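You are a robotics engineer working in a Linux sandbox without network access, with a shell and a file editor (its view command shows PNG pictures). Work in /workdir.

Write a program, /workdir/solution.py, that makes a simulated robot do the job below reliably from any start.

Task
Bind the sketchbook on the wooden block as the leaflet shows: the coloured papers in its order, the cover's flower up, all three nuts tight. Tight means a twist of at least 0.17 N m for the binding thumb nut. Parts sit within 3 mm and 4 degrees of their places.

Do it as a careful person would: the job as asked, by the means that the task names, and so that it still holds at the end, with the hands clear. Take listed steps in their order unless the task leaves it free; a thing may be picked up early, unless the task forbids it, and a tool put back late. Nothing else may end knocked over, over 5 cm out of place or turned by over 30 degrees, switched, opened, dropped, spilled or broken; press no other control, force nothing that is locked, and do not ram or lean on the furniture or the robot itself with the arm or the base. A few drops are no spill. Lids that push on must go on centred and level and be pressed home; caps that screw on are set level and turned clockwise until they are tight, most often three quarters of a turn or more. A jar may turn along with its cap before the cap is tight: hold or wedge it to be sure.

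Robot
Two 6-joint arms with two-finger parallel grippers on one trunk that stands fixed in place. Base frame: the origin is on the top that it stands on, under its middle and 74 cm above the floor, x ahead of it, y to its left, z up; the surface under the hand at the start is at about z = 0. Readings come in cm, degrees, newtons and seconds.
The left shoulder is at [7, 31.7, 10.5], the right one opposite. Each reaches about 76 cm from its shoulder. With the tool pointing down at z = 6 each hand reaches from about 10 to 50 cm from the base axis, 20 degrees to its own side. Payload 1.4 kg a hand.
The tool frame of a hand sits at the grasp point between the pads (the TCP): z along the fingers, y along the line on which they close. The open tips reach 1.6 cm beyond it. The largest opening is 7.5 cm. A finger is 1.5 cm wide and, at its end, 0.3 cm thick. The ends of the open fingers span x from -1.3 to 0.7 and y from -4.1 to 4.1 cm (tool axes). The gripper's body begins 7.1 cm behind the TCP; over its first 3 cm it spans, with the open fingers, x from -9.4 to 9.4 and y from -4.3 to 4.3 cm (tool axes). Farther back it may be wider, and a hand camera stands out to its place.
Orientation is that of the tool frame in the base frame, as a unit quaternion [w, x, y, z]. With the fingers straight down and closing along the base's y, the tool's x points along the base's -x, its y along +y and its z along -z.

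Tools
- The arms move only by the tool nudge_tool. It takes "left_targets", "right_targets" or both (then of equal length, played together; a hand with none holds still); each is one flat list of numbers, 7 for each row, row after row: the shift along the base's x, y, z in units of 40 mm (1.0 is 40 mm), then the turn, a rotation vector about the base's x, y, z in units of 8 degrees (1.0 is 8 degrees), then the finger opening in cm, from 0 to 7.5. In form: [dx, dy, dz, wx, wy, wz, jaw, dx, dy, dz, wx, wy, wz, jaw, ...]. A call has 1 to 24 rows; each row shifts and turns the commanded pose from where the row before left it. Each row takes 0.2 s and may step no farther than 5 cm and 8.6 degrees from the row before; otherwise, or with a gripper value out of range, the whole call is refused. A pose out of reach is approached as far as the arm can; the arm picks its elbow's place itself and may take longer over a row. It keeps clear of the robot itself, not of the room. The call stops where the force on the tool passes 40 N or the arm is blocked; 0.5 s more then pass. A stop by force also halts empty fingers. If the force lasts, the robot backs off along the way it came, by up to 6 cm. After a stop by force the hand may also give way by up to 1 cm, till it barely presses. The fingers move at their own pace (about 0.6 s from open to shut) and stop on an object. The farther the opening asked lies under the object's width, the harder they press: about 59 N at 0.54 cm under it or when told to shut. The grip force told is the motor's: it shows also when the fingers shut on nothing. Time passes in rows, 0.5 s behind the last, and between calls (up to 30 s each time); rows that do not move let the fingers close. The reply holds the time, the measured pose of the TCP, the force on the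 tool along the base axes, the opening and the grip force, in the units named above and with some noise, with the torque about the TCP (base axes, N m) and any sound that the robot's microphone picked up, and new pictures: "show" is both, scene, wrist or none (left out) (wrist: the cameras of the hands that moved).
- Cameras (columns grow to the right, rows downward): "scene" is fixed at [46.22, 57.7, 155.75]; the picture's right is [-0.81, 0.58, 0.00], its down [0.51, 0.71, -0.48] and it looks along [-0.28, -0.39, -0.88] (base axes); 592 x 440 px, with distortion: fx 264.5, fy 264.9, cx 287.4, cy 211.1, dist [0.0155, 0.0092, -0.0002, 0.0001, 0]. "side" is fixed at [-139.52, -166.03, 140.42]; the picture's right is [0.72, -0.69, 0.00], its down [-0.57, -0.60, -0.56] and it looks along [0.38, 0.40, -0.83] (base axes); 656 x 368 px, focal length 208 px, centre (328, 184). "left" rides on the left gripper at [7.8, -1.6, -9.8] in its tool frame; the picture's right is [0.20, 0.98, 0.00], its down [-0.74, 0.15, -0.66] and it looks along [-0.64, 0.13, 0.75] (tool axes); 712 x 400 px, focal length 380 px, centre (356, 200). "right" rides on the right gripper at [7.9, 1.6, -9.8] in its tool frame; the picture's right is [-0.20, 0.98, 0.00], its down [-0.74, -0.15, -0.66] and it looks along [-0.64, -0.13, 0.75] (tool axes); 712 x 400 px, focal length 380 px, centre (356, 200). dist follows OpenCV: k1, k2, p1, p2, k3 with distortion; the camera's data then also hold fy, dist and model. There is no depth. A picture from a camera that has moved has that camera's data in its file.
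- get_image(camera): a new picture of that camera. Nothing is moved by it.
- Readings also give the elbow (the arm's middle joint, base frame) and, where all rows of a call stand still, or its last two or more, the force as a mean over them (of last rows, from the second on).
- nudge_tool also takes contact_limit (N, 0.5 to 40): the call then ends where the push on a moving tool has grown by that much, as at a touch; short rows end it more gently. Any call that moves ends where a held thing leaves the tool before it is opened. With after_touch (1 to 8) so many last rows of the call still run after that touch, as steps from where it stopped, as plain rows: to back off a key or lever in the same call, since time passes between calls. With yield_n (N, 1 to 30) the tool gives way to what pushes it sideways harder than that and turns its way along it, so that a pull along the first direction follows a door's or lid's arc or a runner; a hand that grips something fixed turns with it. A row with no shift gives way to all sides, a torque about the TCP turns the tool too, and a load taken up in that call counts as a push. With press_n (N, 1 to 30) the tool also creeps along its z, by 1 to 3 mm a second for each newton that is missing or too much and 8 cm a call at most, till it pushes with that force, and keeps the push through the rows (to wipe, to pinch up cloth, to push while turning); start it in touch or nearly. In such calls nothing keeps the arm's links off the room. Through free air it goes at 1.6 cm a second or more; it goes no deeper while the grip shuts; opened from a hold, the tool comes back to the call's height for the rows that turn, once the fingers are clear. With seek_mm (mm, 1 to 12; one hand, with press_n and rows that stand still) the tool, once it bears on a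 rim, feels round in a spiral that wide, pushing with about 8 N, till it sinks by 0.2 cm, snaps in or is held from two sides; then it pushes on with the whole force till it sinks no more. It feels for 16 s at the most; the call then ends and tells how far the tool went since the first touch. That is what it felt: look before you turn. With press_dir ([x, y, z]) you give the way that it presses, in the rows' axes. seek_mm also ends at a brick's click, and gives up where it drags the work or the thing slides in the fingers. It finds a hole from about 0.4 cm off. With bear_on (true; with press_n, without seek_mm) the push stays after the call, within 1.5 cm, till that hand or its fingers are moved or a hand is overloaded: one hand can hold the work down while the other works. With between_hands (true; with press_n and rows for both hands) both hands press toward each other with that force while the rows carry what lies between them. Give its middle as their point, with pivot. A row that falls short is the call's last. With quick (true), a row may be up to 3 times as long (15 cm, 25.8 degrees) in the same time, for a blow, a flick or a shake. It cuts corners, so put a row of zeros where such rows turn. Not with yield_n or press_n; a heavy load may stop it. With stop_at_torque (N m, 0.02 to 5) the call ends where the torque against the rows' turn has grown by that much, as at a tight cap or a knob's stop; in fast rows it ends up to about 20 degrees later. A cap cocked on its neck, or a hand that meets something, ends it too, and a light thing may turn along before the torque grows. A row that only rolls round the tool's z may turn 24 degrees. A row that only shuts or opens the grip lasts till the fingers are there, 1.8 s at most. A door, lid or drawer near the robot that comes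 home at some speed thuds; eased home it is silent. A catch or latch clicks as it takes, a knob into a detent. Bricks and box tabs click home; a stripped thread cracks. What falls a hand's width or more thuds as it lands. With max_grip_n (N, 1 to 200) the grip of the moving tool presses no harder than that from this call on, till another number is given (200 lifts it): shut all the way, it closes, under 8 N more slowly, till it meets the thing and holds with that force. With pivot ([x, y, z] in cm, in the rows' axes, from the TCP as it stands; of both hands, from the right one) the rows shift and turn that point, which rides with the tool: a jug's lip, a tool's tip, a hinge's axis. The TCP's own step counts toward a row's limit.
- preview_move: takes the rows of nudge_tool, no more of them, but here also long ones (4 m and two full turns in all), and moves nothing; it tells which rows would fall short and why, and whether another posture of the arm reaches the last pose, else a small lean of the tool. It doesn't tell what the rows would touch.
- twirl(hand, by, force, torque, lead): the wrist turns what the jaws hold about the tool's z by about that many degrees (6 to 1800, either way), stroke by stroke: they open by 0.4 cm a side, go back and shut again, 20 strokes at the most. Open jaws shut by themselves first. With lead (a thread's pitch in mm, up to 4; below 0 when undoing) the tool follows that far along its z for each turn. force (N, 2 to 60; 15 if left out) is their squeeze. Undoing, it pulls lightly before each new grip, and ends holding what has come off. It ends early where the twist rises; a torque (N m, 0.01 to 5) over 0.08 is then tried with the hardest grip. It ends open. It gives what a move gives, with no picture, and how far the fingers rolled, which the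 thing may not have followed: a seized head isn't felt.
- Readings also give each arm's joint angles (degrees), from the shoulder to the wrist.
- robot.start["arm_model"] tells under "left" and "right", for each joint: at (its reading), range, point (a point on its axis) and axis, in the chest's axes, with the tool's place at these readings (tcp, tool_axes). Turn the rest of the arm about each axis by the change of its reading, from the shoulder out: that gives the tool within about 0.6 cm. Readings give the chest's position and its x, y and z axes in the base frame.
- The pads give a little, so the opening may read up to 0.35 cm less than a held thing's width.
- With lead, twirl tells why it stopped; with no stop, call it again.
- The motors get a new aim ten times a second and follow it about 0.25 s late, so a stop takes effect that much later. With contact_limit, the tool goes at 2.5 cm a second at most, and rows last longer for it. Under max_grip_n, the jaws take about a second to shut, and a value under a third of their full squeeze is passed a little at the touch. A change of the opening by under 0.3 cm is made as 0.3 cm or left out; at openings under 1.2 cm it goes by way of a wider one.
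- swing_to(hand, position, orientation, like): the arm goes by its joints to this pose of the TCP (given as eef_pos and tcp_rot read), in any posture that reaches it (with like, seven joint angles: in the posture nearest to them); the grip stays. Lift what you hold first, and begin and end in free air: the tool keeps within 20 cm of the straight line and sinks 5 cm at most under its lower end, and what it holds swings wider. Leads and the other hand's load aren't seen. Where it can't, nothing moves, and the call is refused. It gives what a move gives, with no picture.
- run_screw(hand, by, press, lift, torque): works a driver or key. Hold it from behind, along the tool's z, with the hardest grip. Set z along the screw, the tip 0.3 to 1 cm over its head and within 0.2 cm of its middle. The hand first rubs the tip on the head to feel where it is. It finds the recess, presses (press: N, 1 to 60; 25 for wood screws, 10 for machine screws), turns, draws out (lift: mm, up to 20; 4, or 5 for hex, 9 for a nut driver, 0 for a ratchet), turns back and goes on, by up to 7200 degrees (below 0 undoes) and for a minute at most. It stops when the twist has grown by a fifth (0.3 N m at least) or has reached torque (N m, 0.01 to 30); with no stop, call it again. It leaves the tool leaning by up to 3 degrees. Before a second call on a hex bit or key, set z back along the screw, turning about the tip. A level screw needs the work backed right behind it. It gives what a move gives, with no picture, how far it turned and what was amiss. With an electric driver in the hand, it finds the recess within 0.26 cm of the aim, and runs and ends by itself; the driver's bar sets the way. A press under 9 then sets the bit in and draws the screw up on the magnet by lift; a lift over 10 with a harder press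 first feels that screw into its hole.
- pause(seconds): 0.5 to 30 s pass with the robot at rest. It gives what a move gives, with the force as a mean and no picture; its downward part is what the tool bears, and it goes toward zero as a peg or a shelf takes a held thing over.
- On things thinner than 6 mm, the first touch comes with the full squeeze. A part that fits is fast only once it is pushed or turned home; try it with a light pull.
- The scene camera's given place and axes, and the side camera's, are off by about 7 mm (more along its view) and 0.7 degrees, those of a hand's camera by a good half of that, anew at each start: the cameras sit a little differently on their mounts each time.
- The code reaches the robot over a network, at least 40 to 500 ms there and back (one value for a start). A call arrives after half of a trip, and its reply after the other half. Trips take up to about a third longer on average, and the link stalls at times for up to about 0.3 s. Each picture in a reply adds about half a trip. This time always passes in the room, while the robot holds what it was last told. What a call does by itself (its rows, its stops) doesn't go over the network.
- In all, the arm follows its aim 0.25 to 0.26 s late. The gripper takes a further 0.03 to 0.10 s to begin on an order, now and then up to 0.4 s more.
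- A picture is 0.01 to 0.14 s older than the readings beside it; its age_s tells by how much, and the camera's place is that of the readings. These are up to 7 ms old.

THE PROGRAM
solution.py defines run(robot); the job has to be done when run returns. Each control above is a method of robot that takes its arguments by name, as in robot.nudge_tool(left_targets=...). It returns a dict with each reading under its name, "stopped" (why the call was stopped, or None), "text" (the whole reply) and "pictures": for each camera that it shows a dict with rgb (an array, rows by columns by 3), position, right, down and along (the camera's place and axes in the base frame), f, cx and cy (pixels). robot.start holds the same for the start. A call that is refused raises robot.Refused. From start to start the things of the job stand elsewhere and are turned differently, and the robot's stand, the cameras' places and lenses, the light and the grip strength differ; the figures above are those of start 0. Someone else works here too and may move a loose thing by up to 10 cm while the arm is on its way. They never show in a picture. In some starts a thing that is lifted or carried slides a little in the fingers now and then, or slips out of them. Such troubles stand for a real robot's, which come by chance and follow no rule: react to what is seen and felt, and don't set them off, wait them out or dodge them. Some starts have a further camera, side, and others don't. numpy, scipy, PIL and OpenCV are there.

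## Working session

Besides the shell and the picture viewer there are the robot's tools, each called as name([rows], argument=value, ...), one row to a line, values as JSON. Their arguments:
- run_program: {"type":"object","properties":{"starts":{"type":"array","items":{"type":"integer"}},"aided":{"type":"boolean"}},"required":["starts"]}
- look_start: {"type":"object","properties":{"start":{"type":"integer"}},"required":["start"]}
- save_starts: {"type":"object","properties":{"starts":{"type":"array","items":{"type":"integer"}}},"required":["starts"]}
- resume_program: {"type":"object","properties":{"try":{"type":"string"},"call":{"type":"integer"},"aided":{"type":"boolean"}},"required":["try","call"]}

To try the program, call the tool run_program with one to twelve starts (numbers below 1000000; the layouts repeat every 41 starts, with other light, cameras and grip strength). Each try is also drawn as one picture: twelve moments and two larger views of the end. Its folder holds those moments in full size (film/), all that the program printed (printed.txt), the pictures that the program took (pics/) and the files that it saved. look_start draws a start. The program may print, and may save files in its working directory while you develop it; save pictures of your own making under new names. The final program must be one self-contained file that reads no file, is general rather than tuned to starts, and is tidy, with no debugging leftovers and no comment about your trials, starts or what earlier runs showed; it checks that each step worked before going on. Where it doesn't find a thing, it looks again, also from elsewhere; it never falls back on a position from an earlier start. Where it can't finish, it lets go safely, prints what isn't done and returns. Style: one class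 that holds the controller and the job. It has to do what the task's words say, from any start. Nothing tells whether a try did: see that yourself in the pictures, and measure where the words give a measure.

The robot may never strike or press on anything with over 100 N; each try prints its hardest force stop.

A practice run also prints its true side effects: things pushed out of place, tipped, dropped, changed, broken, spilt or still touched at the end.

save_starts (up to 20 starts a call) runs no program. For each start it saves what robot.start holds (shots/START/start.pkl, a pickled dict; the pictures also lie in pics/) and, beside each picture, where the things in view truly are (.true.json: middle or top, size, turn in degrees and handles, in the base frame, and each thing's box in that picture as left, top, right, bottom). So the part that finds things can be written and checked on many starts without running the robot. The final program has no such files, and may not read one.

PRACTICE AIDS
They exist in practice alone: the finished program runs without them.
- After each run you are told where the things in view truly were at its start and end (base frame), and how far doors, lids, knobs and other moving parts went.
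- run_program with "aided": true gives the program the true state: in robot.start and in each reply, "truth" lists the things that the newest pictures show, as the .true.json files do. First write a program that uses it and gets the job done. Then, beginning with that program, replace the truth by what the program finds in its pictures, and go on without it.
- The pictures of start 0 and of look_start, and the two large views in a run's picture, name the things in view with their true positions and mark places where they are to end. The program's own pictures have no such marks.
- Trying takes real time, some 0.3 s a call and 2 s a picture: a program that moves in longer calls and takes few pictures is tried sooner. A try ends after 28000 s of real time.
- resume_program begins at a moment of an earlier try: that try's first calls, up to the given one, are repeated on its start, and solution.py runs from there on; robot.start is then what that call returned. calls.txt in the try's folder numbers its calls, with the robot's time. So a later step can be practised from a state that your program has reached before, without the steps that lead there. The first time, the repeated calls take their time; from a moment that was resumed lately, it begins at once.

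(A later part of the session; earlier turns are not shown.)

```bash
cd /workdir && cat src/c_world.py
```

```text
# The hands, in their tool frames.

FINGER_EDGES = np.array([[[0.60, 0.25, 1.50], [0.58, 0.64, -0.60]], [[0.60, 0.69, -1.12], [0.60, 1.78, -3.72]],
                         [[-0.65, -0.04, 1.39], [-4.65, 0.19, -3.02]], [[0.46, 0.01, 1.57], [0.51, 0.20, 1.61]]])
FINGER_SECTIONS = np.array([[1.6, -0.65, 0.62, 0.25], [-0.8, -2.6, 0.62, 0.68], [-4.8, -6.4, 0.7, 2.3],
                            [-6.5, -9.0, 1.1, 2.5]])  # z, x from, x to, thickness
FINGERTIP = 1.6
WIDEST = 7.5


def finger_edges(opening):
    return [stroke(*((edge + [0, opening / 2, 0]) * [1, side, 1])) for side in (-1, 1) for edge in FINGER_EDGES]


def hand_hulls(opening):
    """Convex pieces that together cover the hand in its own camera."""
    hulls = [np.array([(x, y, z) for x in (-3, 1.1) for y in (-4.6, 4.6) for z in (-6.3, -8)])]
    for side in (-1, 1):
        for pair in zip(FINGER_SECTIONS, FINGER_SECTIONS[1:]):
            hulls.append(np.array([(x, side * (opening / 2 + y), z)
                                   for z, back, front, thick in pair for x in (back, front) for y in (0, thick)]))
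    return hulls


def hand_balls(hand, opening):
    """Balls (centre, radius) that stand for the hand in clearance checks."""
    balls = [(*MOUNT[hand][:3, 3] * t + [0, 0, -10.6 + 9.79 * t], radius)
             for t, radius in ((0.3, 1), (0.5, 1), (0.7, 1), (1, 2))]
    balls += [(x, y, -8.7, 1.7) for x in (-7.8, -5.4, -3, -0.6) for y in (-2.8, 0, 2.8)]
    balls += [(-4.41, 0, -12, 3.2), (-4.41, 0, -16, 4)]
    balls += [(-8.6, side * (opening / 2 + 1.4), -6.2, 1.4) for side in (-1, 1)]
    for z in (1.45, 0.7, 0, -0.8, -1.7, -2.7, -3.8, -5, -6.2):
        back, front, thick = (np.interp(-z, -FINGER_SECTIONS[:, 0], FINGER_SECTIONS[:, k]) for k in (1, 2, 3))
        for x in np.linspace(back + thick / 2, front - thick / 2, int((front - back) / 1.5) + 2):
            balls += [(x, side * (opening + thick) / 2, z, thick / 2) for side in (-1, 1)]
    return np.array(balls)


def shape_balls(shape):
    balls = []
    for kind, pose, size in shape:
        if kind in ("box", "rod"):
            grid = np.meshgrid(*[np.linspace(-half, half, int(half) + 1) if half >= 1 else [0] for half in size])
            balls += [(*point, max(size.min(), 0.3)) for point in carry(pose, np.stack(grid, -1).reshape(-1, 3))]
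    return np.array(balls)


# Balls (link, centre, radius) that stand for an arm, its fixed base, and the camera mast in the base frame.
FOOT_BALLS = ([(0, (-0.3, 0, z), 5.25) for z in (-8.5, -6, -3.5, -1, 1.5)]
              + [(1, (0, 0, 0), 4.5), (1, (0, 0, 3.3), 3.9)])
UPPER_BALLS = [(1, (0, 0, z), 3.6) for z in np.linspace(6.6, 26.4, 7)]
ARM_BALLS = (FOOT_BALLS + UPPER_BALLS + [(2, (-4, 0, 2), 7)] + [(2, (-6, 0, z), 4) for z in (8, 12, 16, 20)]
             + [(3, (0, 0, z), 3.8) for z in (0, 4)] + [(3, (-7.3, 0, 7.4), 4.2)])
ARM_BASE = [box((0, 0, -7.4), (7.2, 19.4, 6.2))]
MAST = [box((0, 0, 50), (5, 5, 100)), box((0, 0, 3), (13, 13, 6))]


# The binding kit. Holes and posts lie along y. A part's origin is its middle; the bar's is on top of its plate.

BOARD_TOP, BLOCK_TOP = 0.9, 5.9
PITCH = 5.2
POSTS = (0, PITCH, -PITCH)
HOLE_RADIUS = 0.35
GROOVE_X = 2.7
BAR_THICK, POST_TOP = 0.4, 4.7
SHEET_WIDTH, SHEET_LENGTH, SHEET_HOLES = 11.8, 14.8, 4.8
STRIP_THICK = 0.5
NUTS = ("nut 1", "nut 2", "nut 3")
NUT_RADIUS, NUT_HEIGHT = 1.2, 1.2
RACK_Y = 25.5
STRIP_REST = shift(-15.5, -27, 2.15)
# The covers and papers in the leaflet's order, each with its tint against the mean of all eight.
TINTS = {"back cover": (-0.22, -0.20, -0.07), "white paper": (0.00, 0.07, 0.14), "yellow paper": (0.30, 0.24, -0.41),
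         "pink paper": (0.14, -0.13, 0.13), "blue paper": (-0.18, 0.08, 0.40), "green paper": (-0.21, 0.18, -0.15),
         "brown paper": (0.15, -0.10, -0.31), "front cover": (0.04, -0.14, 0.28)}
ORDER = tuple(TINTS)
# The racks' slots as (x, side of the board); the first and the last are the narrow ones for the covers.
SLOTS = ((-3.2, -1), (-7.2, -1), (0.8, -1), (4.8, -1), (-3.2, 1), (0.8, 1), (4.8, 1), (-7.2, 1))


def thickness(sheet):
    return 0.3 if "cover" in sheet else 0.5


STACK_TOP = BLOCK_TOP + sum(map(thickness, ORDER))


def slot_pose(x, side):
    """A sheet upright in the rack, holes down."""
    return axes((0, 0, -1), (0, -side, 0), (-side, 0, 0), (x, side * RACK_Y, BOARD_TOP + SHEET_WIDTH / 2))


def sheet_shape(thick):
    return [box((0, 0, 0), (SHEET_WIDTH, SHEET_LENGTH, thick))]


def holes(x, thick):
    return [ring((x, y, thick / 2), HOLE_RADIUS) for y in POSTS]


def sheet_points(step):
    x, y = np.meshgrid(np.arange(-5, 5.1, step), np.arange(-6, 6.1, step))
    return np.c_[x.ravel(), y.ravel(), 0 * x.ravel()]


def tint(colours):
    """The mean logarithm of red, green and blue, with most of the brightness taken out."""
    logs = np.log(colours + 10)
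    return logs.mean(0) - 0.7 * logs.mean()


def right_way_round(view, name, pose):
    """A seen sheet's pose, turned so that its holes are on the +x side and the cover's flower is on the +z face."""
    def colours(pose, spots):
        face = np.sign(carry(inverse(pose), view.camera[:3, 3])[2]) * thickness(name) / 2
        return lookup(view.image, project(view, carry(pose, np.array(spots) + [0, 0, face])))

    def holed(pose):
        patches = colours(pose, [sheet_points(1) / 10 + [SHEET_HOLES, y, 0] for y in POSTS])
        plain = np.median(patches, 1, keepdims=True)
        return np.median(np.percentile(norm(patches - plain, axis=2) / (norm(plain, axis=2) + 30), 85, axis=1))

    pose = max((pose, pose @ turn(z=180)), key=holed)
    if name != "front cover":
        return pose
    label = np.median(colours(pose, [sheet_points(1) / 2])[..., 1])
    margin = np.median(colours(pose, [[(x, y, 0) for x in range(-5, 5) for y in (-6.5, 6.5)]])[..., 1])
    facing = carry(inverse(pose), view.camera[:3, 3])[2] > 0
    return pose if facing == (label > 2 * margin + 5) else pose @ turn(x=180)


def board_shape():
    shape = [box((-6, 0, BOARD_TOP / 2), (30, 80, BOARD_TOP))]
    for side in (-1, 1):
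        shape += [box((-4.85, side * 6.8, 1.4), (0.6, 2.8, 1)), box((0, side * 9.5, 1.4), (3.2, 0.9, 1)),
                  box((-15.5, -27 + side * 2.75, 1.4), (5, 1, 1))]
        faces = sorted(x + a * (thickness(name) / 2 + 0.1)
                       for name, (x, rack) in zip(ORDER, SLOTS) if rack == side for a in (-1, 1))
        ends = np.reshape([faces[0] - 1.25, *faces, faces[-1] + 1.25], (-1, 2))
        shape += [box(((a + b) / 2, side * RACK_Y + y, 2.4), (b - a, 1.5, 3)) for a, b in ends for y in (-2.7, 2.7)]
    return shape


GROOVE_CORNERS = [np.array([GROOVE_X + a * 0.88, b * 7.08, BLOCK_TOP]) for a, b in ((1, 1), (1, -1), (-1, -1), (-1, 1))]
BLOCK = [box((0, 0, 3.4), (9, 18, 5))] + [stroke(GROOVE_CORNERS[k - 1], GROOVE_CORNERS[k]) for k in range(4)]
TIPS = [ring((0, y, POST_TOP), 0.22) for y in POSTS]
BAR = [box((0, 0, -0.16), (1.58, 13.92, 0.32))] + [rod((0, y, 2.275), 0.3, 4.55) for y in POSTS] + TIPS
STRIP = [box((0, 0, 0), (2.2, SHEET_LENGTH, STRIP_THICK))] + holes(0, STRIP_THICK)
COLLAR = [hub((0, 0, -0.44), 0.68, 0.28), hub((0, 0, -NUT_HEIGHT / 2), 0.32, 0)]
NUT = [rod((0, 0, 0.14), NUT_RADIUS, 0.72), ring((0, 0, NUT_HEIGHT / 2), 0.32)] + COLLAR
NUT_FROM_AFAR = [rod((0, 0, 0.16), 1.15, 0.88), ring((0, 0, NUT_HEIGHT / 2), 0.3)] + COLLAR
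SEAT = shift(GROOVE_X, 0, BLOCK_TOP - 0.02)
FINISHED = [box((GROOVE_X - SHEET_HOLES, 0, 8), (SHEET_WIDTH + 2, SHEET_LENGTH + 2, 4.5))] + placed(SEAT, BAR)


# Where loose parts may lie.

def floor_spots(step, apart_from_board=0):
    """A grid of places on the board and on the table round it."""
    x, y = (part.ravel() for part in np.meshgrid(np.arange(-32, 9, step), np.arange(-45, 48, step)))
    outside = np.maximum(np.abs(x + 6) - 15, np.abs(y) - 40)
    return np.c_[x, y, BOARD_TOP * (outside <= 0)][(outside <= 0) | (outside > apart_from_board)]


def fallen_sheets(place, random, count=300000):
    """Poses in which a sheet may lie or lean round the place of its fall; many have only tipped over in the rack."""
    poses, tipped = any_turns(count, random), count // 6
    poses[:, :2, 3] = random.normal(place[:2], 7, (count, 2))
    poses[:tipped] = (motion(random.normal(np.r_[place, 0, 0, 0], spread((6, 3, 0), 6), (tipped, 6)))
                      @ motion(random.uniform(0, np.pi, (tipped, 1)) * [0, 0, 0, 0, 1, 0]))
    poses[:, 2, 3] = np.abs(poses[:, 2, :2]) @ [SHEET_WIDTH / 2, SHEET_LENGTH / 2] + random.uniform(0, 4.5, count)
    poses[::8, 2, 3] += random.uniform(0, 9, len(poses[::8]))
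    return poses


def resting_ways(name):
    """Pairs of the poses in which a part can rest and the places at which it can do so."""
    if name == "bar":
        return [([turn(z=yaw) @ shift(0, 0, BAR_THICK) for yaw in range(0, 180, 6)], floor_spots(0.7)),
                ([turn(z=yaw) @ shift(-2, 0, 0.8) @ turn(y=96) for yaw in range(0, 360, 6)], floor_spots(0.7))]
    if name == "strip":
        return [([np.eye(4)], STRIP_REST[None, :3, 3]),
                ([turn(z=yaw) @ shift(0, 0, STRIP_THICK / 2) for yaw in range(0, 180, 6)], floor_spots(0.7))]
    cover = np.array([(x, y, STACK_TOP) for x in np.arange(-8, 2, 0.25) for y in np.arange(-7.5, 7.5, 0.25)])
    spots = np.vstack([floor_spots(0.25, 0.8), cover])
    ways = [([shift(0, 0, NUT_HEIGHT / 2)], spots),
            ([turn(z=yaw) @ shift(0, 0, NUT_RADIUS) @ turn(y=90) for yaw in range(0, 180, 15)], spots[::2])]
    for yaw, out, half in ((90, 40, 15), (180, 15, 40), (270, 40, 15)):
        x, y = (part.ravel() for part in np.meshgrid(out + np.arange(0.5, 1.3, 0.25), np.arange(-half, half, 0.25)))
        ways.append(([turn(z=yaw) @ shift(0, 0, height) @ turn(y=tilt) for height, tilt in ((0.85, 27), (1.1, 53))],
                     carry(shift(-6, 0, 0) @ turn(z=yaw), np.c_[x, y, 0 * x])))
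    return ways


# The table, the cloth beside the board, the walls to the left and behind, and the leaflet's stand.
KEEP_OUT = [box((0, 0, -10), (300, 300, 20)), box((6, -62, 4), (44, 40, 8)), box((0, 56.5, 40), (200, 20, 100)),
            box((36, 0, 40), (20, 200, 100))] + placed(shift(10.5, 0, 0) @ turn(y=19), [box((5, 0, 14), (10, 46, 30))])
GROUND = [KEEP_OUT[0], board_shape()[0]]


# Postures and grasps.

SURVEY = {LEFT: ([20, 0, 82, 85, -40, -90], [45, 0, 82, 85, -40, -90], [70, 0, 82, 85, -40, -90],
                 [100, 20, 70, 85, -50, -85], [90, -20, 110, 80, -35, -65], [80, -5, 80, 85, -20, -65],
                 [-5, 0, 82, 85, -40, -90], [-30, 10, 70, 80, -20, -95], [-30, -20, 102, 80, 0, -30],
                 [-20, -20, 102, 85, 40, 90], [15, 10, 72, 85, 40, 90], [30, -20, 102, 75, 0, 30]),
          RIGHT: ([60, 25, 50, 85, 40, 90], [45, 15, 67, 85, 40, 90], [60, 20, 62, 70, 0, 0],
                  [70, 20, 62, 85, -40, -90], [76, 38, 74, 2, -50, 105])}
PARKED = {LEFT: [60, -15, 92, 75, 0, 0], RIGHT: [5, -25, 120, 15, 0, 90]}
APPROACH = 5.5
SHEET_OPENING = 2.6
WATCH = shift(1, 0, 38) @ turn(z=232) @ turn(x=172) @ turn(y=-15)


def edge_pinch(x, y, angle, flip=0):
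    """A grasp of a sheet with the fingers along its faces."""
    return shift(x, y, 0) @ turn(z=angle) @ axes((0, 1, 0), (0, 0, 1), (1, 0, 0)) @ turn(z=flip)


def edge_pinches():
    """(cost, grasp, how deep its TCP lies in the sheet) all round a sheet."""
    pinches, balls = [], hand_balls(LEFT, SHEET_OPENING)
    for side, (out, across) in zip((0, 90, 180, 270), 2 * [(SHEET_WIDTH, SHEET_LENGTH), (SHEET_LENGTH, SHEET_WIDTH)]):
        for along, slant, depth, flip in product(np.linspace(0.4 - across / 2, across / 2 - 0.4, 9), range(-45, 46, 15),
                                                 (1.3, 0.5, -0.2, -0.65), (0, 180)):
            grasp = turn(z=side) @ edge_pinch(-out / 2, along, slant, flip) @ shift(0, 0, depth)
            if (abs(along + (depth + 1) * np.sin(slant * DEG)) < across / 2 - 0.8
                    and (distances(sheet_shape(0.5), carry(grasp, balls[:, :3])) - balls[:, 3]).min() > 0.6):
                pinches.append((abs(slant) / 90 + (1.3 - depth) / 2, grasp, depth))
    return pinches


def scoop(pose, grasp, depth, pitch, leeway):
    """For a hand that points down more steeply than a sheet lies: the grasp that puts its lower finger under the
    edge, and the turn that lays the sheet along the fingers."""
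    up = np.sign((pose @ grasp)[2, 1]) * np.sign(pitch)
    entry = grasp @ shift(0, 0, -depth) @ turn(x=up * pitch) @ shift(0, up * leeway, depth)
    return entry, np.r_[0, 0, 0, up * pitch * DEG * grasp[:3, 0]]


def raised(pose, grasp, swing, things):
    """How a sheet moves when the grasp's edge is raised: it swings on its far edge or on what bears it before that."""
    far = np.sign(grasp[:3, 2].round(2)) * [SHEET_WIDTH / 2, SHEET_LENGTH / 2, 0]
    for part in np.linspace(0.2, 1, 9):
        rise = about(part * far, swing)
        if distances(things, carry(pose @ rise, sheet_points(0.5) * [1.18, 1.23, 0])).min() > 0.1:
            break
    return rise


def off_sheet(grasp):
    """The open hand's pose after it has left the sheet over the nearest edge."""
    x, y = grasp[:2, 3]
    return (shift(0, 5 * np.sign(y), 0) if abs(y) > SHEET_LENGTH / 2 - 2.5 else shift(5 * np.sign(x), 0, 0)) @ grasp


SHEET_GRASP = {LEFT: edge_pinch(-4.3, 5.8, -35), RIGHT: edge_pinch(-4.5, -6.3, 22)}
EDGE_PINCHES = edge_pinches()
HANDOVER = shift(5, -22, 27) @ turn(z=12) @ turn(y=10) @ turn(x=-5)
MEETINGS = any_turns(12000, np.random.default_rng(0))
MEETINGS[:, :3, 3] = np.random.default_rng(1).uniform((-10, -42, 24), (8, -18, 42), (len(MEETINGS), 3))


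def pinch(height, lean, yaw=0, along=0):
    """A grasp from above with the fingertips at this height in the part, leaning about their closing line."""
    return shift(0, along, height) @ turn(z=yaw) @ DOWN @ turn(y=-lean) @ shift(0, 0, -FINGERTIP)


def slanting_pinch(lean):
    """A grasp of a nut's rim from any side: from above at a lean of 0, from its collar at 180."""
    return shift(0.45 * np.sin(lean * DEG), 0, 0) @ pinch(-0.3 * np.cos(lean * DEG) ** 3, lean)


NUT_GRASP = pinch(-0.3, 14)
NUT_SEAT = STACK_TOP + STRIP_THICK + NUT_HEIGHT / 2
NUT_START, STROKE_START, STROKE_END = 40, 80, -60
NUT_OPENING, FORK_OPENING = 3.4, 0.7
SPARE_PLACES = [(x, y) for x in (-17, -14) for y in range(-9, 25, 3)]

# Per loose part: jaw opening, width and force of the grip, half its width and the depth of its underside, the turns
# that leave it the same, how far it may lean when put down, and (cost, grasp) for fitting it and for only moving it.
LOOSE = {
    "bar": SimpleNamespace(
        opening=2.6, width=0.6, force=200, half=0.8, under=BAR_THICK, turns=(0, 180), leans=(0, -6, 6, -12, 12),
        fitting=[(abs(yaw) / 40 + abs(lean - 5) / 20, pinch(1.8, lean, yaw))
                 for yaw in range(-60, 61, 20) for lean in range(-15, 36, 10)],
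        moving=[(abs(lean) / 40 + back, pinch(0.9, lean) @ shift(0, 0, -back))
                for lean in range(-60, 61, 5) for back in (0, 0.15, 0.3)]),
    "strip": SimpleNamespace(
        opening=3.8, width=2.2, force=200, half=1.1, under=STRIP_THICK / 2, turns=(0, 180), leans=(0,), moving=[],
        fitting=[(abs(lean - 10) / 20 + 9 * (height + 0.15), pinch(height, lean, -90 * side, -1.3 * side))
                 for side in (-1, 1) for lean in (-10, 0, 10, 20) for height in (-0.15, -0.05)]),
    "nut": SimpleNamespace(
        opening=4.0, width=2.4, force=25, half=NUT_RADIUS, under=NUT_HEIGHT / 2, turns=range(-180, 180, 10),
        leans=[side * lean for lean in (0, 10, 20, 30, 45, 58, 90, 96, 102, 165, 180) for side in (-1, 1)],
        fitting=[(abs(lean - 14) / 8, pinch(-0.3, lean)) for lean in (0, 7, 14, 21)],
        moving=[(abs(lean) / 20 + max(abs(lean) - 133, 0) / 5 + 3 * back + abs(side) / 5,
                 turn(x=side) @ slanting_pinch(lean) @ shift(0, 0, -back))
                for lean, back, side in product(range(-175, 176, 7), (0, 0.25, 0.5), range(-20, 21, 10))
                if not side or abs(lean) < 60])}
LOOSE.update({name: LOOSE["nut"] for name in NUTS})
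```

```bash
cd /workdir && cat src/d_control.py
```

```text
class Binder:
    """Drives both arms by sight and does the job."""

    class Failed(Exception):
        """A step could not be done."""

    class Short(Failed):
        """An arm could not follow its rows."""

    def __init__(self, robot):
        self.robot = robot
        self.state = robot.start
        self.opening = {hand: WIDEST for hand in FOOT}
        # Per arm: its foot in the work frame, joint offsets, joint give per N m, and its camera's mount.
        self.prior = {hand: np.r_[np.add(FOOT[hand], (-38, -36, 0)), np.zeros(9), 0, 0.03, 0.03, 0.7, 0.6, 0.6,
                                  np.zeros(6)] for hand in FOOT}
        self.doubt = {hand: np.r_[5, 5, 0.7, np.array([1.2, 1.2, 3]) * DEG, 0.01, 1.5, 1.5, 4, 3, 3,
                                  0.01, 0.15, 0.15, 0.6, 0.6, 0.8, 0.25, 0.25, 0.5, [0.3 * DEG] * 3] for hand in FOOT}
        self.model = {hand: self.prior[hand].copy() for hand in FOOT}
        self.covariance = {hand: np.diag(self.doubt[hand] ** 2) for hand in FOOT}
        self.trim = {hand: np.eye(4) for hand in FOOT}
        self.sightings = {hand: [] for hand in FOOT}
        self.mounts = {hand: [] for hand in FOOT}
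        self.shapes = {"board": board_shape(), "block": BLOCK, "bar": BAR, "strip": STRIP}
        self.shapes.update({name: NUT for name in NUTS})
        self.shapes.update({name: sheet_shape(thickness(name)) for name in ORDER})
        self.slots = {name: slot_pose(*slot) for name, slot in zip(ORDER, SLOTS)}
        self.poses = {"board": np.eye(4), "block": np.eye(4), "strip": STRIP_REST, **self.slots}
        self.held = {}
        self.held_width = {}
        self.last_seen = {}
        self.misses = Counter()
        self.tumbled = set()
        self.threaded = []
        self.under_sheet = False
        self.random = np.random.default_rng(0)

    # Where the arms are.

    def reading(self, hand):
        """The TCP's pose as the motors tell it, from the arm's foot."""
        w, x, y, z = self.state[hand + "_tcp_rot"]
        return motion(np.r_[np.subtract(self.state[hand + "_eef_pos"], FOOT[hand]),
                            Rotation.from_quat([x, y, z, w]).as_rotvec()])

    @staticmethod
    def picture_pose(picture):
        return axes(picture["right"], picture["down"], picture["along"], picture["position"])

    def joints(self, hand):
        return joints_for(self.reading(hand))

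    @staticmethod
    def true_links(model, joints):
        return motion(model[:6]) @ link_frames(joints + model[6:12] + model[12:18] * gravity_torques(joints))

    def true_camera(self, hand, model, joints):
        return self.true_links(model, joints)[..., 6, :, :] @ MOUNT[hand] @ motion(model[18:])

    def tool(self, hand):
        """The TCP's true pose in the work frame."""
        return self.trim[hand] @ self.true_links(self.model[hand], self.joints(hand))[6]

    def solve(self, hand, pose):
        """The joint readings at which the TCP truly has this pose, or each of these poses."""
        model = self.model[hand]
        joints = true = joints_for(inverse(self.trim[hand] @ motion(model[:6])) @ np.asarray(pose))
        for _ in range(2):
            joints = true - model[6:12] - model[12:18] * gravity_torques(np.nan_to_num(joints))
        return joints

    def calibrate(self, hand):
        """Refits the arm's model to all its sightings of the board and of its own fingers."""
        joints, cameras, weights = (np.array(part) for part in zip(*self.sightings[hand]))

        def misses(model):
            errors = (weights @ gap(self.true_camera(hand, model, joints), cameras)[..., None])[..., 0]
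            errors /= (1 + (errors ** 2).sum(1, keepdims=True) / 20) ** 0.25
            return np.concatenate([errors.ravel(), (model - self.prior[hand]) / self.doubt[hand]]
                                  + [weight @ (model[18:] - mount) for mount, weight in self.mounts[hand]])

        result = least_squares(misses, self.model[hand], x_scale=self.doubt[hand], max_nfev=8)
        self.model[hand] = result.x
        self.covariance[hand] = inverse(result.jac.T @ result.jac)

    # What is where.

    def pose_of(self, name):
        for hand, (held, in_hand) in self.held.items():
            if held == name:
                return self.tool(hand) @ in_hand
        return self.poses[name]

    def scene(self, without=()):
        names = list(self.poses) + [name for name, _ in self.held.values()]
        return [part for name in dict.fromkeys(names) if name not in without
                for part in placed(self.pose_of(name), self.shapes[name])]

    def balls(self, hand, joints, opening, load=None, told=False):
        """Centres and radii of balls that cover an arm and a load: as they truly lie, or as the motors tell it."""
        links = self.true_links(self.model[hand], joints)
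        links = shift(*FOOT[hand]) @ link_frames(joints) if told else self.trim[hand] @ links
        on_hand = hand_balls(hand, opening)
        if load:
            on_hand = np.vstack([on_hand, shape_balls(placed(load[1], self.shapes[load[0]]))])
        centres = [carry(links[:, link], [place]) for link, place, _ in ARM_BALLS]
        return (np.concatenate(centres + [carry(links[:, 6], on_hand[:, :3])], 1),
                np.r_[[radius for _, _, radius in ARM_BALLS], on_hand[:, 3]])

    def clearance(self, hand, joints, opening=None, load=None, without=(), extra=(), facing=None):
        """For rows of joint angles, the least distance of the arm from the things and from the robot itself."""
        opening = self.opening[hand] if opening is None else opening
        facing = self.joints(OTHER[hand]) if facing is None else np.array(facing, float)
        things = self.scene(tuple(without) + ((load[0],) if load else ())) + KEEP_OUT + list(extra)
        return np.minimum(self.room_among(things, hand, joints, opening, load, facing, told=False),
                          self.room_among([], hand, joints, opening, None, facing, told=True) - 0.45)

    def room_among(self, things, hand, joints, opening, load, facing, told):
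        centres, radii = self.balls(hand, joints, opening, load, told)
        theirs, their_radii = self.balls(OTHER[hand], facing[None], self.opening[OTHER[hand]], None, told)
        feet = {side: shift(*FOOT[side]) if told else motion(self.model[side][:6]) for side in FOOT}
        things = things + placed(feet[hand] @ shift(*-np.array(FOOT[hand])), MAST)
        things += placed(feet[LEFT], ARM_BASE) + placed(feet[RIGHT], ARM_BASE)
        points = centres.reshape(-1, 3)
        free = np.minimum(distances(things, points), (cdist(points, theirs[0]) - their_radii).min(1))
        free = (free.reshape(len(joints), -1) - radii)[:, len(FOOT_BALLS):]
        inner, outer = slice(len(FOOT_BALLS + UPPER_BALLS)), slice(len(ARM_BALLS), None)
        own = norm(centres[:, outer, None] - centres[:, None, inner], axis=-1) - radii[outer, None] - radii[inner]
        return np.minimum(free.min(1), own.min((1, 2)))

    # Looking.

    def snap(self, hand):
        """A view from a hand's camera, placed by the arm's model."""
        picture = self.robot.get_image(camera=hand)["pictures"][hand]
        read = shift(*-np.array(FOOT[hand])) @ self.picture_pose(picture) @ inverse(MOUNT[hand])
        view = SimpleNamespace(
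            hand=hand, joints=joints_for(read), rgb=picture["rgb"], focal=picture["f"], distances=None,
            centre=np.array([picture["cx"], picture["cy"]]) - 0.5, opening=self.state[hand + "_width"],
            image=cv2.GaussianBlur(picture["rgb"].astype(np.float32), (0, 0), 0.6))
        view.camera = self.trim[hand] @ self.true_camera(hand, self.model[hand], view.joints)
        self.mask_hands(view)
        return view

    def mask_hands(self, view):
        hand, other = view.hand, OTHER[view.hand]
        covered = np.zeros(view.rgb.shape[:2], np.uint8)
        into = inverse(MOUNT[hand] @ motion(self.model[hand][18:]))
        for hull in hand_hulls(view.opening):
            cv2.fillConvexPoly(covered, cv2.convexHull(np.int32(pixels(view, carry(into, hull)))), 1)
        centres, radii = self.balls(other, self.joints(other)[None], self.opening[other])
        for centre, radius in zip(carry(inverse(view.camera), centres[0]), radii):
            if centre[2] > max(radius, 0.5 * norm(centre)):
                size = (radius + 0.5) * view.focal * norm(centre) / centre[2] ** 2
                cv2.circle(covered, tuple(int(k) for k in pixels(view, centre)), int(size), 1, -1)
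        covered[[0, -1]] = covered[:, [0, -1]] = 1
        view.free = 1 - cv2.dilate(covered, np.ones((7, 7), np.uint8))
        view.distances = None

    def sight_fingers(self, view):
        """Finds the camera's mount from the outline of the open fingers."""
        mount = MOUNT[view.hand]
        own = SimpleNamespace(**{**vars(view), "camera": mount, "distances": None,
                                 "free": np.pad(np.ones_like(view.free)[5:-5, 5:-5], 5)})
        fit = fit_pose([own], finger_edges(view.opening), np.eye(4), np.r_[0.4, 0.3, 0.45, [0.3 * DEG] * 3],
                       pivot=mount[:3, 3], step=0.15, tries=3000)
        if fit.share > 0.88:
            to_camera = np.kron(np.eye(2), mount[:3, :3].T)
            weight = self.weight(to_camera @ fit.information @ to_camera.T, spread(0.03, 0.05))
            self.mounts[view.hand].append((gap(np.eye(4), inverse(mount) @ inverse(fit.pose) @ mount), weight))
            self.model[view.hand][18:] = np.median([seen for seen, _ in self.mounts[view.hand]], 0)
            self.mask_hands(view)

    @staticmethod
    def weight(information, floor):
        """Whitening matrix of a fit's pose, with allowance for model errors."""
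        covariance = 9 * inverse(information + np.diag(spread(20, 50) ** -2)) + np.diag(floor ** 2)
        return inverse(np.linalg.cholesky(covariance))

    def locate(self, view):
        """Finds the view's camera from the edges of the board and its things, and learns from it."""
        hand, model = view.hand, self.model[view.hand]
        camera = self.true_camera(hand, model, view.joints)
        nudged = [self.true_camera(hand, model + step, view.joints) for step in np.diag(self.doubt[hand] * 1e-3)]
        slopes = gap(camera, np.array(nudged)).T / (self.doubt[hand] * 1e-3)
        doubt = 1.5 * slopes @ self.covariance[hand] @ slopes.T + np.diag(spread(0.12, 0.25) ** 2)
        carried = [name for name, _ in self.held.values()]
        fixed = self.scene(carried)
        in_front = [part for name in carried for part in placed(self.pose_of(name), self.shapes[name])]
        view.camera = camera
        vague = np.sqrt(np.trace(doubt[:3, :3]) + 900 * np.trace(doubt[3:, 3:]))
        for widen, tries in ((1, 0), (3, 4000))[int(vague > 0.5):] if vague < 1.5 else ((1, 40000),):
            fit = fit_pose([view], fixed, np.eye(4), widen * doubt, in_front, camera[:3, 3], 0.5, tries,
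                           (12, 8, 5, 3, 2) if tries else (6, 4, 3, 2))
            view.located = fit.share > (0.6 if vague < 1.5 else 0.72) and fit.matched > 60
            if view.located:
                break
        if vague < 1 and tries and fit.share < 0.75 and self.follow_board(view, fixed, in_front, fit.share):
            return self.locate(view)
        # A fallen sheet hides many of the edges that are looked for.
        view.located |= vague < 1 and fit.share > 0.45 and fit.matched > 250
        if view.located:
            view.camera = inverse(fit.pose) @ camera
            kept = [seen for seen in self.sightings[hand] if np.abs(seen[0] - view.joints).max() > 3]
            weight = self.weight(fit.information, spread(0.07, 0.15))
            self.sightings[hand] = kept + [(view.joints, view.camera, weight)]
            self.calibrate(hand)
        self.trim[hand] = view.camera @ inverse(self.true_camera(hand, self.model[hand], view.joints))
        return fit

    def follow_board(self, view, fixed, in_front, share):
        """Where the board has plainly been pushed along the table, moves the arms' feet in its frame."""
        fit = fit_pose([view], fixed, np.eye(4), spread((3, 3, 0.15), (0.2, 0.2, 4)), in_front, (-6, 0, 0), 0.5, 20000,
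                       (12, 8, 5, 3, 2))
        if fit.share < max(0.75, share + 0.15) or fit.matched < 200 or close(np.eye(4), fit.pose, 0.5, 1):
            return False
        for hand in FOOT:
            for model in (self.model[hand], self.prior[hand]):
                model[:6] = gap(np.eye(4), inverse(fit.pose) @ motion(model[:6]))
            self.sightings[hand] = [(joints, inverse(fit.pose) @ camera, weight)
                                    for joints, camera, weight in self.sightings[hand]]
        return True

    def look(self, hand):
        view = self.snap(hand)
        if len(self.mounts[hand]) < 4 and view.opening > WIDEST - 0.2:
            self.sight_fingers(view)
        self.locate(view)
        return view

    def sight(self, views, name, doubt, shape=None, expected=None, tries=0, **options):
        """Fits one thing's pose near where it is expected."""
        fit = partial(fit_pose, views, shape or self.shapes[name], self.pose_of(name) if expected is None else expected,
                      doubt, self.scene([name]), **{"step": 0.25, **options})
        near = fit()
        if not tries:
            return near
        searched = fit(tries=tries)
        return searched if searched.share > near.share + 0.02 else near

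    def sight_nut(self, views, name, along, tilt, shape=None, expected=None, **options):
        """Fits a resting nut both ways up, and gives the fit that explains more of the edges."""
        fits = []
        for over in (0, 180):
            pose = (self.poses[name] if expected is None else expected) @ turn(x=over)
            into = np.kron(np.eye(2), pose[:3, :3].T)
            doubt = np.diag(spread(along, (tilt, tilt, 0.01 + 8 * norm(pose[:2, 2]))) ** 2)
            fits.append(self.sight(views, name, into @ doubt @ into.T, shape, pose, **options))
        return max(fits, key=lambda fit: fit.matched * (2.5 - 1.5 / max(fit.share, 0.1)))

    # Moving.

    @staticmethod
    def targets(hand, steps, opening):
        rows = [np.r_[step[:3] / 4, step[3:] / DEG / 8, opening] for step in steps]
        return {hand + "_targets": np.concatenate(rows).tolist()}

    def meets_itself(self, joints, opening):
        """Asks the robot whether the left arm, coming from above, would meet it in one of these postures."""
        start = self.joints(LEFT)
        corners = [start, *np.where([1, 0, 0, 0, 1, 1], [start, joints[0]], PARKED[LEFT]), joints[0]]
        way = np.vstack([np.linspace(a, b, 5, endpoint=False) for a, b in zip(corners, corners[1:])] + [joints])
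        tools = link_frames(way)[:, 6]
        tools[-len(joints):, :2, 3] *= 0.975
        with suppress(self.robot.Refused):
            text = self.robot.preview_move(**self.targets(LEFT, gap(tools[:-1], tools[1:]), opening))["text"]
            short = re.search(r"(\d+) \(row \d+: the arm would meet", text)
            return bool(short) and int(short[1]) >= len(way) - len(joints)
        return False

    def play(self, hand, steps, **options):
        """Sends rows of shifts and turns; tells whether all of them ran."""
        for first in range(0, len(steps), 24):
            rows = self.targets(hand, steps[first:first + 24], self.opening[hand])
            self.state = self.robot.nudge_tool(**rows, **options)
            if hand in self.held and (self.state[hand + "_width"] < self.held_width[hand] / 2
                                      or "left the tool" in self.state["text"]):
                raise self.lose(hand)
            if self.state["stopped"]:
                if not {"contact_limit", "stop_at_torque"} & set(options):
                    raise self.Failed("the %s arm was stopped: %s" % (hand, self.state["stopped"]))
                return False
            if "out of reach" in self.state["text"]:
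                raise self.Short("the %s arm fell short" % hand)
        return True

    def step(self, hand, change, pace=1.5, **options):
        """Moves by a shift and a rotation vector, at pace cm a row."""
        count = int(max(norm(change[:3]) / pace, norm(change[3:]) / DEG / min(4 * pace, 7))) + 1
        return self.play(hand, [change / count] * count, **options)

    def way_to(self, hand, pose):
        joints = self.solve(hand, pose)
        if np.isnan(joints).any():
            raise self.Failed("a pose is out of reach")
        return gap(self.reading(hand), link_frames(joints)[6])

    def line(self, hand, pose, pace=1.5, within=0.12, corrections=3, **options):
        """Goes straight to a pose, then makes up for the sag until it is within so many cm."""
        if not self.step(hand, self.way_to(hand, pose), pace, **options):
            return False
        for _ in range(corrections):
            rest = self.way_to(hand, pose)
            if norm(rest[:3]) < within and norm(rest[3:]) < 3.5 * within * DEG:
                break
            if not self.step(hand, rest, pace, **options):
                return False
        return True

    def route(self, hand, goal, wanted):
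        """Corners of a clear path in joint space."""
        start, load, margin = self.joints(hand), self.held.get(hand), wanted
        ends = self.clearance(hand, np.array([start, goal]), load=load) - 0.25

        def clear(a, b):
            count = int(np.abs(b - a).max() / 2.5) + 2
            along = self.random.permutation(np.linspace(a, b, count))
            for joints in np.array_split(along, count // 6 + 1):
                away = np.abs(joints[:, None] - [start, goal]).max(-1)
                if (self.clearance(hand, joints, load=load) < np.minimum(margin, (ends + away / 12).min(1))).any():
                    return False
            return True

        if clear(start, goal):
            return [start, goal]
        reached = {0: [start], 1: [goal]}
        for attempt in range(600):
            margin = wanted * np.clip(1.5 - attempt / 240, 0.25, 1)
            middle = start + (goal - start) * self.random.uniform(0, 1) + [0, -10, -5, 0, 0, 0]
            via = np.clip(middle + self.random.normal(0, 8 + attempt % 200 / 8, 6), LOWEST + 9, HIGHEST - 9)
            if not supple(via) or self.clearance(hand, via[None], load=load)[0] < margin:
                continue
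            sides = [side for side in reached if clear(reached[side][0], via)]
            if len(sides) == 2:
                return [start, via, goal]
            for side in sides:
                for other in reached[1 - side][1:][-3:]:
                    if clear(via, other):
                        return [start, other, via, goal] if side else [start, via, other, goal]
                reached[side].append(via)
        raise self.Failed("no clear way for the %s arm" % hand)

    def swing(self, hand, goal, pace=3.5):
        """Goes round everything to these joint angles; takes a wider way where the arm falls short."""
        self.trim[hand] = np.eye(4)
        for margin in (2.0, 3.5, 5.0):
            corners, steps = self.route(hand, np.array(goal, float), margin), []
            for a, b in zip(corners, corners[1:]):
                fine = link_frames(np.linspace(a, b, 21))[:, 6]
                moves = gap(fine[:-1], fine[1:])
                count = int(20 * max(norm(moves[:, :3], axis=1).max() / pace,
                                     norm(moves[:, 3:], axis=1).max() / DEG / (2 * pace))) + 1
                tools = link_frames(np.linspace(a, b, count + 1))[:, 6]
                steps += list(gap(tools[:-1], tools[1:]))
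            with suppress(self.Short):
                return self.play(hand, steps)
        raise self.Failed("the %s arm did not get to its place" % hand)

    def parked(self, hand):
        return np.abs(self.joints(hand) - PARKED[hand]).max() < 4

    def park(self, hand):
        if not self.parked(hand):
            self.swing(hand, PARKED[hand])

    def through(self, hand, poses, pace=1.5, **options):
        """Goes through these poses in one go, starting from the first, where the hand is taken to be."""
        joints = self.solve(hand, poses)
        if np.isnan(joints).any():
            raise self.Failed("a pose is out of reach")
        readings, steps = link_frames(joints)[:, 6], []
        for change in gap(readings[:-1], readings[1:]):
            count = int(max(norm(change[:3]) / pace, norm(change[3:]) / DEG / 8.3)) + 1
            steps += [change / count] * count
        return self.play(hand, steps, **options)

    def back_off(self, hand, by, pace=1.5):
        self.step(hand, np.r_[-by * self.tool(hand)[:3, 2], 0, 0, 0], pace)

    def lift(self, hand, by, pace=0.8, **options):
        return self.step(hand, np.array([0, 0, by, 0, 0, 0.0]), pace, **options)

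    def travel(self, hand, pose, pace=3.5, within=0.3):
        """Goes round everything to this pose."""
        self.trim[hand] = np.eye(4)
        goal = self.solve(hand, pose)
        if joint_room(goal) < 0:
            raise self.Failed("a pose is out of reach")
        self.swing(hand, goal, pace)
        rest = self.way_to(hand, pose)
        if norm(rest[:3]) > within or norm(rest[3:]) > 3.5 * within * DEG:
            self.line(hand, pose, within=within)

    def jaws(self, hand, opening, **options):
        """Sets the opening and gives the one that was reached."""
        self.opening[hand] = opening
        with suppress(self.Short):
            self.play(hand, [np.zeros(6)] * 2, **options)
        return self.state[hand + "_width"]
```

```bash
cd /workdir && cat drop_stub.py; cat lg.py pm.py; cat rp.py; cat devrun.py
```

```text
import sys; sys.path.insert(0,'/workdir')
from devrun import *
class T(Dev):
    """dev only: lets go of things on their way, to practise the recovery"""
    armed=None
    def take(s,hand,name):
        super().take(hand,name)
        p,rows=(.6,(5,34)) if name in ORDER else (.85,(4,24)) if name in NUTS else (.5,(4,22))
        if hand==LEFT and name not in s.done and (name in ORDER+('bar','strip') or 'strip' in s.threaded):
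            s.done.add(name); s.armed=int(s.rnd.integers(*rows)) if s.rnd.random()<p else None
    def align(s,*a,**k):
        s.armed=None; return super().align(*a,**k)
    def play(s,hand,steps,**o):
        if hand==RIGHT and s.armed is not None and LEFT in s.held and norm(s.pose_of(s.held[LEFT][0])[:3,3]-HANDOVER[:3,3])<3: s.armed=None
        if hand!=LEFT or s.armed is None or LEFT not in s.held: return super().play(hand,steps,**o)
        if len(steps)<=s.armed:
            s.armed-=len(steps); return super().play(hand,steps,**o)
        k=s.armed; s.armed=None; super().play(hand,steps[:max(k-3,0)],**o); name=s.held[LEFT][0]
        s.opening[LEFT]=s.state['left_width']+.9
        r=s.targets(LEFT,list(steps[max(k-3,0):k])+[np.zeros(6)][:k==0],0)['left_targets']+s.targets(LEFT,steps[k:k+3],s.opening[LEFT])['left_targets']
        s.state=s.robot.nudge_tool(left_targets=r); s.log('DROPPED',name,'at',s.pose_of(name)[:3,3]); s.robot.pause(seconds=.7); raise s.lose(LEFT)
    def attempt(s,step):
        s.nt=5; super().attempt(step)
    def steps(s): return [x for x in super().steps() if not x[0].startswith('tight')]
def run(robot):
    s=T(Proxy(robot)); s.robot.cap=4200; s.done=set(); s.rnd=np.random.default_rng(int(robot.start['pictures']['left']['rgb'].sum())%99991)
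    try: s.work()
    except Exception: traceback.print_exc(limit=-3,file=sys.stdout)
import sys,re
run,a,b=sys.argv[1],int(sys.argv[2]),int(sys.argv[3]); w=int(sys.argv[4]) if len(sys.argv)>4 else 230
for l in open('runs/%s/dev.log'%run):
    try: n=int(l[:4].split()[0])
    except Exception: continue
    l=re.sub(r'''["'](left|right) joints allow[^]]*\]["']''','',l.rstrip())
    if a<=n<=b and not l.endswith('None []'): print(re.sub(r'  +',' ',l)[:w])
import sys,glob,cv2,numpy as np
run=sys.argv[1]; ns=sys.argv[2].split(','); cols=int(sys.argv[3]) if len(sys.argv)>3 else 3
w=1425//cols; h=w*400//712; ims=[]
for n in ns:
    f=glob.glob('runs/%s/pics/%03d_*.png'%(run,int(n)))[0]; im=cv2.resize(cv2.imread(f),(w,h),interpolation=cv2.INTER_AREA); cv2.putText(im,n,(5,20),0,.7,(0,0,255),2); ims.append(im)
ims+=[ims[0]*0]*(-len(ims)%cols)
cv2.imwrite('m.png',np.vstack([np.hstack(ims[i:i+cols]) for i in range(0,len(ims),cols)]))
from devtools import *
import json,sys,os,time
class Fk(Fake):
    class Refused(Exception): pass
    def preview_move(s,**k): return {'text':''}
class Replay(Binder):
    def pic(s,n):
        f=glob.glob('runs/%s/pics/%03d_*.png'%(s.run,n))[0]; d=json.load(open(f[:-3]+'json')); d['rgb']=cv2.imread(f)[:,:,::-1].copy(); return d
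    def see(s,n,w=7.49,quiet=False):
        s.state['left_width']=w; s.robot.pic=s.pic(n); v=s.snap(LEFT)
        if len(s.mounts[LEFT])<4 and w>7: s.sight_fingers(v)
        c=v.camera; f=s.locate(v); v.n=n
        if not quiet: print(n,'%.2f %d'%(f.share,f.matched),v.located,f6(gap(c,v.camera)))
        s.at(LEFT,v.joints); return v
    def at(s,hand,j):
        T=link_frames(np.array(j,float))[6]; x,y,z,w=Rotation.from_matrix(T[:3,:3]).as_quat()
        s.state[hand+'_eef_pos']=T[:3,3]+FOOT[hand]; s.state[hand+'_tcp_rot']=[w,x,y,z]
    @classmethod
    def make(c,run):
        f='rp_%s.pkl'%run; s=c(Fk({'left_width':7.49,'right_width':1})); s.run=run
        if os.path.exists(f):
            shapes=s.shapes; s.__dict__.update(pickle.load(open(f,'rb'))); s.shapes=shapes; return s
        s.at(RIGHT,PARKED[RIGHT]); s.opening[RIGHT]=1
        ns=sorted(int(os.path.basename(p).split('_')[0]) for p in glob.glob('runs/%s/pics/*_left.png'%run))
        V=[s.see(n,quiet=True) for n in ns if n][:12] if 0 else [s.see(n,quiet=True) for n in [k for k in ns if k][:12]]
        s.detect(NUTS,V); s.model[RIGHT][:2]=s.model[LEFT][:2]-[0,60]; s.poses['bar']=SEAT
        pickle.dump({k:v for k,v in vars(s).items() if k!='robot'},open(f,'wb')); return s
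    def stacked(s,k,strip=False):
        for n in ORDER[:k]: s.poses.pop(n,None)
        top=BLOCK_TOP+sum(map(thickness,ORDER[:k]))
        s.poses['stack']=shift(-2.1,0,(BLOCK_TOP+top)/2); s.shapes['stack']=sheet_shape(top-BLOCK_TOP)
        if strip: s.poses['strip']=shift(2.7,0,9.75)
def tile(s,v,name,pose,shape=None,r=40,step=.12):
    im=overlay(v,shape or s.shapes[name],pose,s.scene([name]),s=4,step=step,mask=False); c=(project(v,pose[None,:3,3])[0]*4).astype(int); r*=4
    im=cv2.copyMakeBorder(im,r,r,r,r,0); return cv2.resize(im[c[1]:c[1]+2*r,c[0]:c[0]+2*r],(280,280))
def sheet(ims,cols=5,f='m.png'):
    ims=ims+[ims[0]*0]*(-len(ims)%cols); cv2.imwrite(f,np.vstack([np.hstack(ims[i:i+cols]) for i in range(0,len(ims),cols)]))
import sys,pickle,time,os,traceback
from devtools import *
def gs(g): return '(%.1f %.1f a%.0f f%d)'%(g[0,3],g[1,3],np.degrees(np.arctan2(g[1,2],g[0,2])),g[2,1]<0)
class Abort(Exception): pass
class Proxy:
    cap=2800
    def __init__(s,robot,n=0):
        s.r=robot; s.start=robot.start; s.Refused=robot.Refused; s.n=n; s.truth={}; s.f=open('dev.log','w'); s.upd(robot.start); s.t=0
    def upd(s,r):
        if r.get('truth'): s.last=r['truth']
    def log(s,*a): print('%3d'%s.n,*a,file=s.f,flush=True)
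    def __getattr__(s,k):
        fn=getattr(s.r,k)
        def call(**kw):
            try: r=fn(**kw)
            except Exception as e: s.log('REFUSED',k,e); raise
            s.n+=k!='preview_move'; s.upd(r); s.t=r.get('t',s.t)
            extra=[l for l in r.get('text','').split('\n') if l and not l.startswith(('t:','left_','right_','chest','head','stops so far','stopped in','left joints allow','right joints allow'))] if k not in('get_image','preview_move') else []
            if r.get('stopped') or extra: s.log('  !!',k,r.get('stopped'),extra)
            if s.t>getattr(s,'cap',2300): raise Abort('time')
            return r
        return call
class Dev(Binder):
    def log(s,*a): s.robot.log(*a)
    def tr(s,name):
        key={'bar':'post bar','strip':'spine strip','block':'binding block'}.get(name,'binding thumb nut' if 'nut' in name else name+' block' if 'paper' in name else name)
        return [t for t in getattr(s.robot,'last',[]) if t['name']==key]
    def B(s):
        if not hasattr(s,'_B'): t=s.tr('block')[0]['centre']; s._B=np.array([t[0],t[1],0])
        return s._B
    def trs(s,name):
        try: return ' truth '+' '.join('%s y%.0f t%.0f'%(np.array(t['centre'])-s.B(),t['yaw'],t['tilt']) for t in s.tr(name)) if s.tr(name) else ''
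        except Exception: return ''
    def snap(s,hand):
        v=super().snap(hand); v.n=s.robot.n; s.keep(v); return v
    def keep(s,v):
        os.makedirs('views',exist_ok=True)
        pickle.dump(dict(view={k:x for k,x in vars(v).items() if k not in('image','distances','rgb','free')},poses={n:s.pose_of(n) for n in list(s.poses)+[h[0] for h in s.held.values()]},model=s.model[v.hand],truth=getattr(s.robot,'last',None),free=np.packbits(v.free)),open('views/%04d.pkl'%v.n,'wb'))
    def locate(s,v):
        c=v.camera; f=super().locate(v); s.log('locate',v.hand,'%.2f %d'%(f.share,f.matched),'' if v.located else 'NO',f6(gap(c,v.camera))); s.keep(v); return f
    def sight(s,views,name,doubt,shape=None,expected=None,**kw):
        if getattr(s,'quiet',0): return super().sight(views,name,doubt,shape,expected,**kw)
        e=s.pose_of(name) if expected is None else expected; f=super().sight(views,name,doubt,shape,expected,**kw); v=views[-1]
        s.log('sight',name,'%.2f %d'%(f.share,f.matched),'at',f6(gap(np.eye(4),f.pose)),'d',f6(gap(e,f.pose))+s.trs(name)); s.keep(v)
        os.makedirs('ov',exist_ok=True); im=overlay(v,shape or s.shapes[name],f.pose,s.scene([name]),s=2,step=.3); cv2.imwrite('ov/%04d_%s.jpg'%(v.n,name.replace(' ','_')),im); return f
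    def detect(s,names,views):
        s.quiet=1; t=time.process_time(); super().detect(names,views); s.quiet=0
        s.log('detect',len(views),'%.0fs'%(time.process_time()-t),[(n,f6(gap(np.eye(4),s.poses[n])) if n in s.poses else None) for n in names],s.trs(names[0]))
    def detect_sheet(s,name,views):
        s.quiet=1; t=time.process_time(); super().detect_sheet(name,views); s.quiet=0
        s.log('detect',name,len(views),'%.0fs'%(time.process_time()-t),f6(gap(np.eye(4),s.poses[name])) if name in s.poses else None,s.trs(name))
    def choose_pinch(s,name):
        r=super().choose_pinch(name); s.log('PINCH',*((r[0],gs(r[1]),'pitch %.0f'%(norm(gap(r[1],r[2])[3:])/DEG)) if r else [None])); return r
    def plan_pass(s,name,giver):
        r=super().plan_pass(name,giver); s.log('PASS',giver,gs(inverse(s.held[giver][1])),'to',gs(r[1]),'at',f6(gap(np.eye(4),r[0]))); return r
    def meets_itself(s,j,o):
        r=super().meets_itself(j,o); r and s.log('MEETS',j[0].round()); return r
    def shove(s,n):
        t=time.process_time(); s.log('SHOVE',n); r=super().shove(n); s.log('SHOVED',r,'%.0fs'%(time.process_time()-t)); return r
    def follow_board(s,*a):
        r=super().follow_board(*a); r and s.log('BOARD MOVED'); return r
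    def attempt(s,step):
        def logged():
            try: return step()
            except s.Failed as e:
                s.log('TROUBLE',e); s.nt=getattr(s,'nt',0)+1
                if s.nt>9: raise Abort('troubles')
                raise
        super().attempt(logged); s.mark(getattr(step,'args',[getattr(step,'__name__','')])[0])
    def through(s,h,P,*a,**k):
        r=super().through(h,P,*a,**k); s.log(' through',h,len(P),'err',f6(gap(P[-1],s.tool(h))),s.stat(h),'g',s.state[h+'_gripper_force']); return r
    def stat(s,h): return 'F%s T%s w%.2f'%(np.round(s.state[h+'_contact_force'],0),np.array(s.state[h+'_ft_torque']),s.state[h+'_width'])
    def line(s,h,pose,*a,**k):
        s.inl=1; r=super().line(h,pose,*a,**k); s.inl=0; s.log(' line',h,pose[:3,3],'err',f6(gap(pose,s.tool(h))),s.stat(h),'room %.0f'%joint_room(s.joints(h))); return r
    def step(s,h,c,*a,**k):
        t=s.tool(h); r=super().step(h,c,*a,**k)
        if not getattr(s,'inl',0): s.log(' step',h,f6(c),'went',f6(gap(t,s.tool(h))),s.stat(h))
        return r
    def route(s,h,g,*a,**k):
        t=time.time(); r=super().route(h,g,*a,**k); s.log(' route',h,len(r)-2,'vias to',g.round(),'%.1fs'%(time.time()-t)); return r
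    def jaws(s,h,o,**k):
        r=super().jaws(h,o,**k); s.log(' jaws',h,o,s.stat(h),'g',s.state[h+'_gripper_force']); return r
    def mark(s,tag):
        s.log('MARK',tag,'t',s.robot.t)
        pickle.dump({k:v for k,v in vars(s).items() if k!='robot'},open('state_%d.pkl'%s.robot.n,'wb'))
    @classmethod
    def resume(c,robot,run,n):
        s=c.__new__(c); s.__dict__.update(pickle.load(open('/workdir/runs/%s/state_%d.pkl'%(run,n),'rb'))); s.robot=Proxy(robot,n)
        for k,x in (('misses',Counter()),('under_sheet',False),('tumbled',set())): s.__dict__.setdefault(k,x)
        if 'left_eef_pos' in robot.start: s.state=robot.start
        return s
def which(robot):
    """the 019 run with this layout"""
    import json
    for r in (82,83,84,85,87,88,89,90,91,92,93):
        if json.load(open('/workdir/runs/019_start%d/pics/000_left.json'%r))['position']==[round(float(x),2) for x in robot.start['pictures']['left']['position']]: return r
def after_survey(cls,robot):
    r=which(robot); s=cls.resume(robot,'019_start%d'%r,39); s.robot.n=0; s.start=r
    s.state=robot.start; s.opening={h:WIDEST for h in FOOT}
    with suppress(s.Short): s.lift(LEFT,4,pace=1.5)
    with suppress(s.Short): s.step(RIGHT,np.array([-2.0,0,3.0,0,0,0]))
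    s.swing(LEFT,PARKED[LEFT]); s.swing(RIGHT,PARKED[RIGHT]); s.robot.get_image(camera='scene'); s.B()
    return s
```

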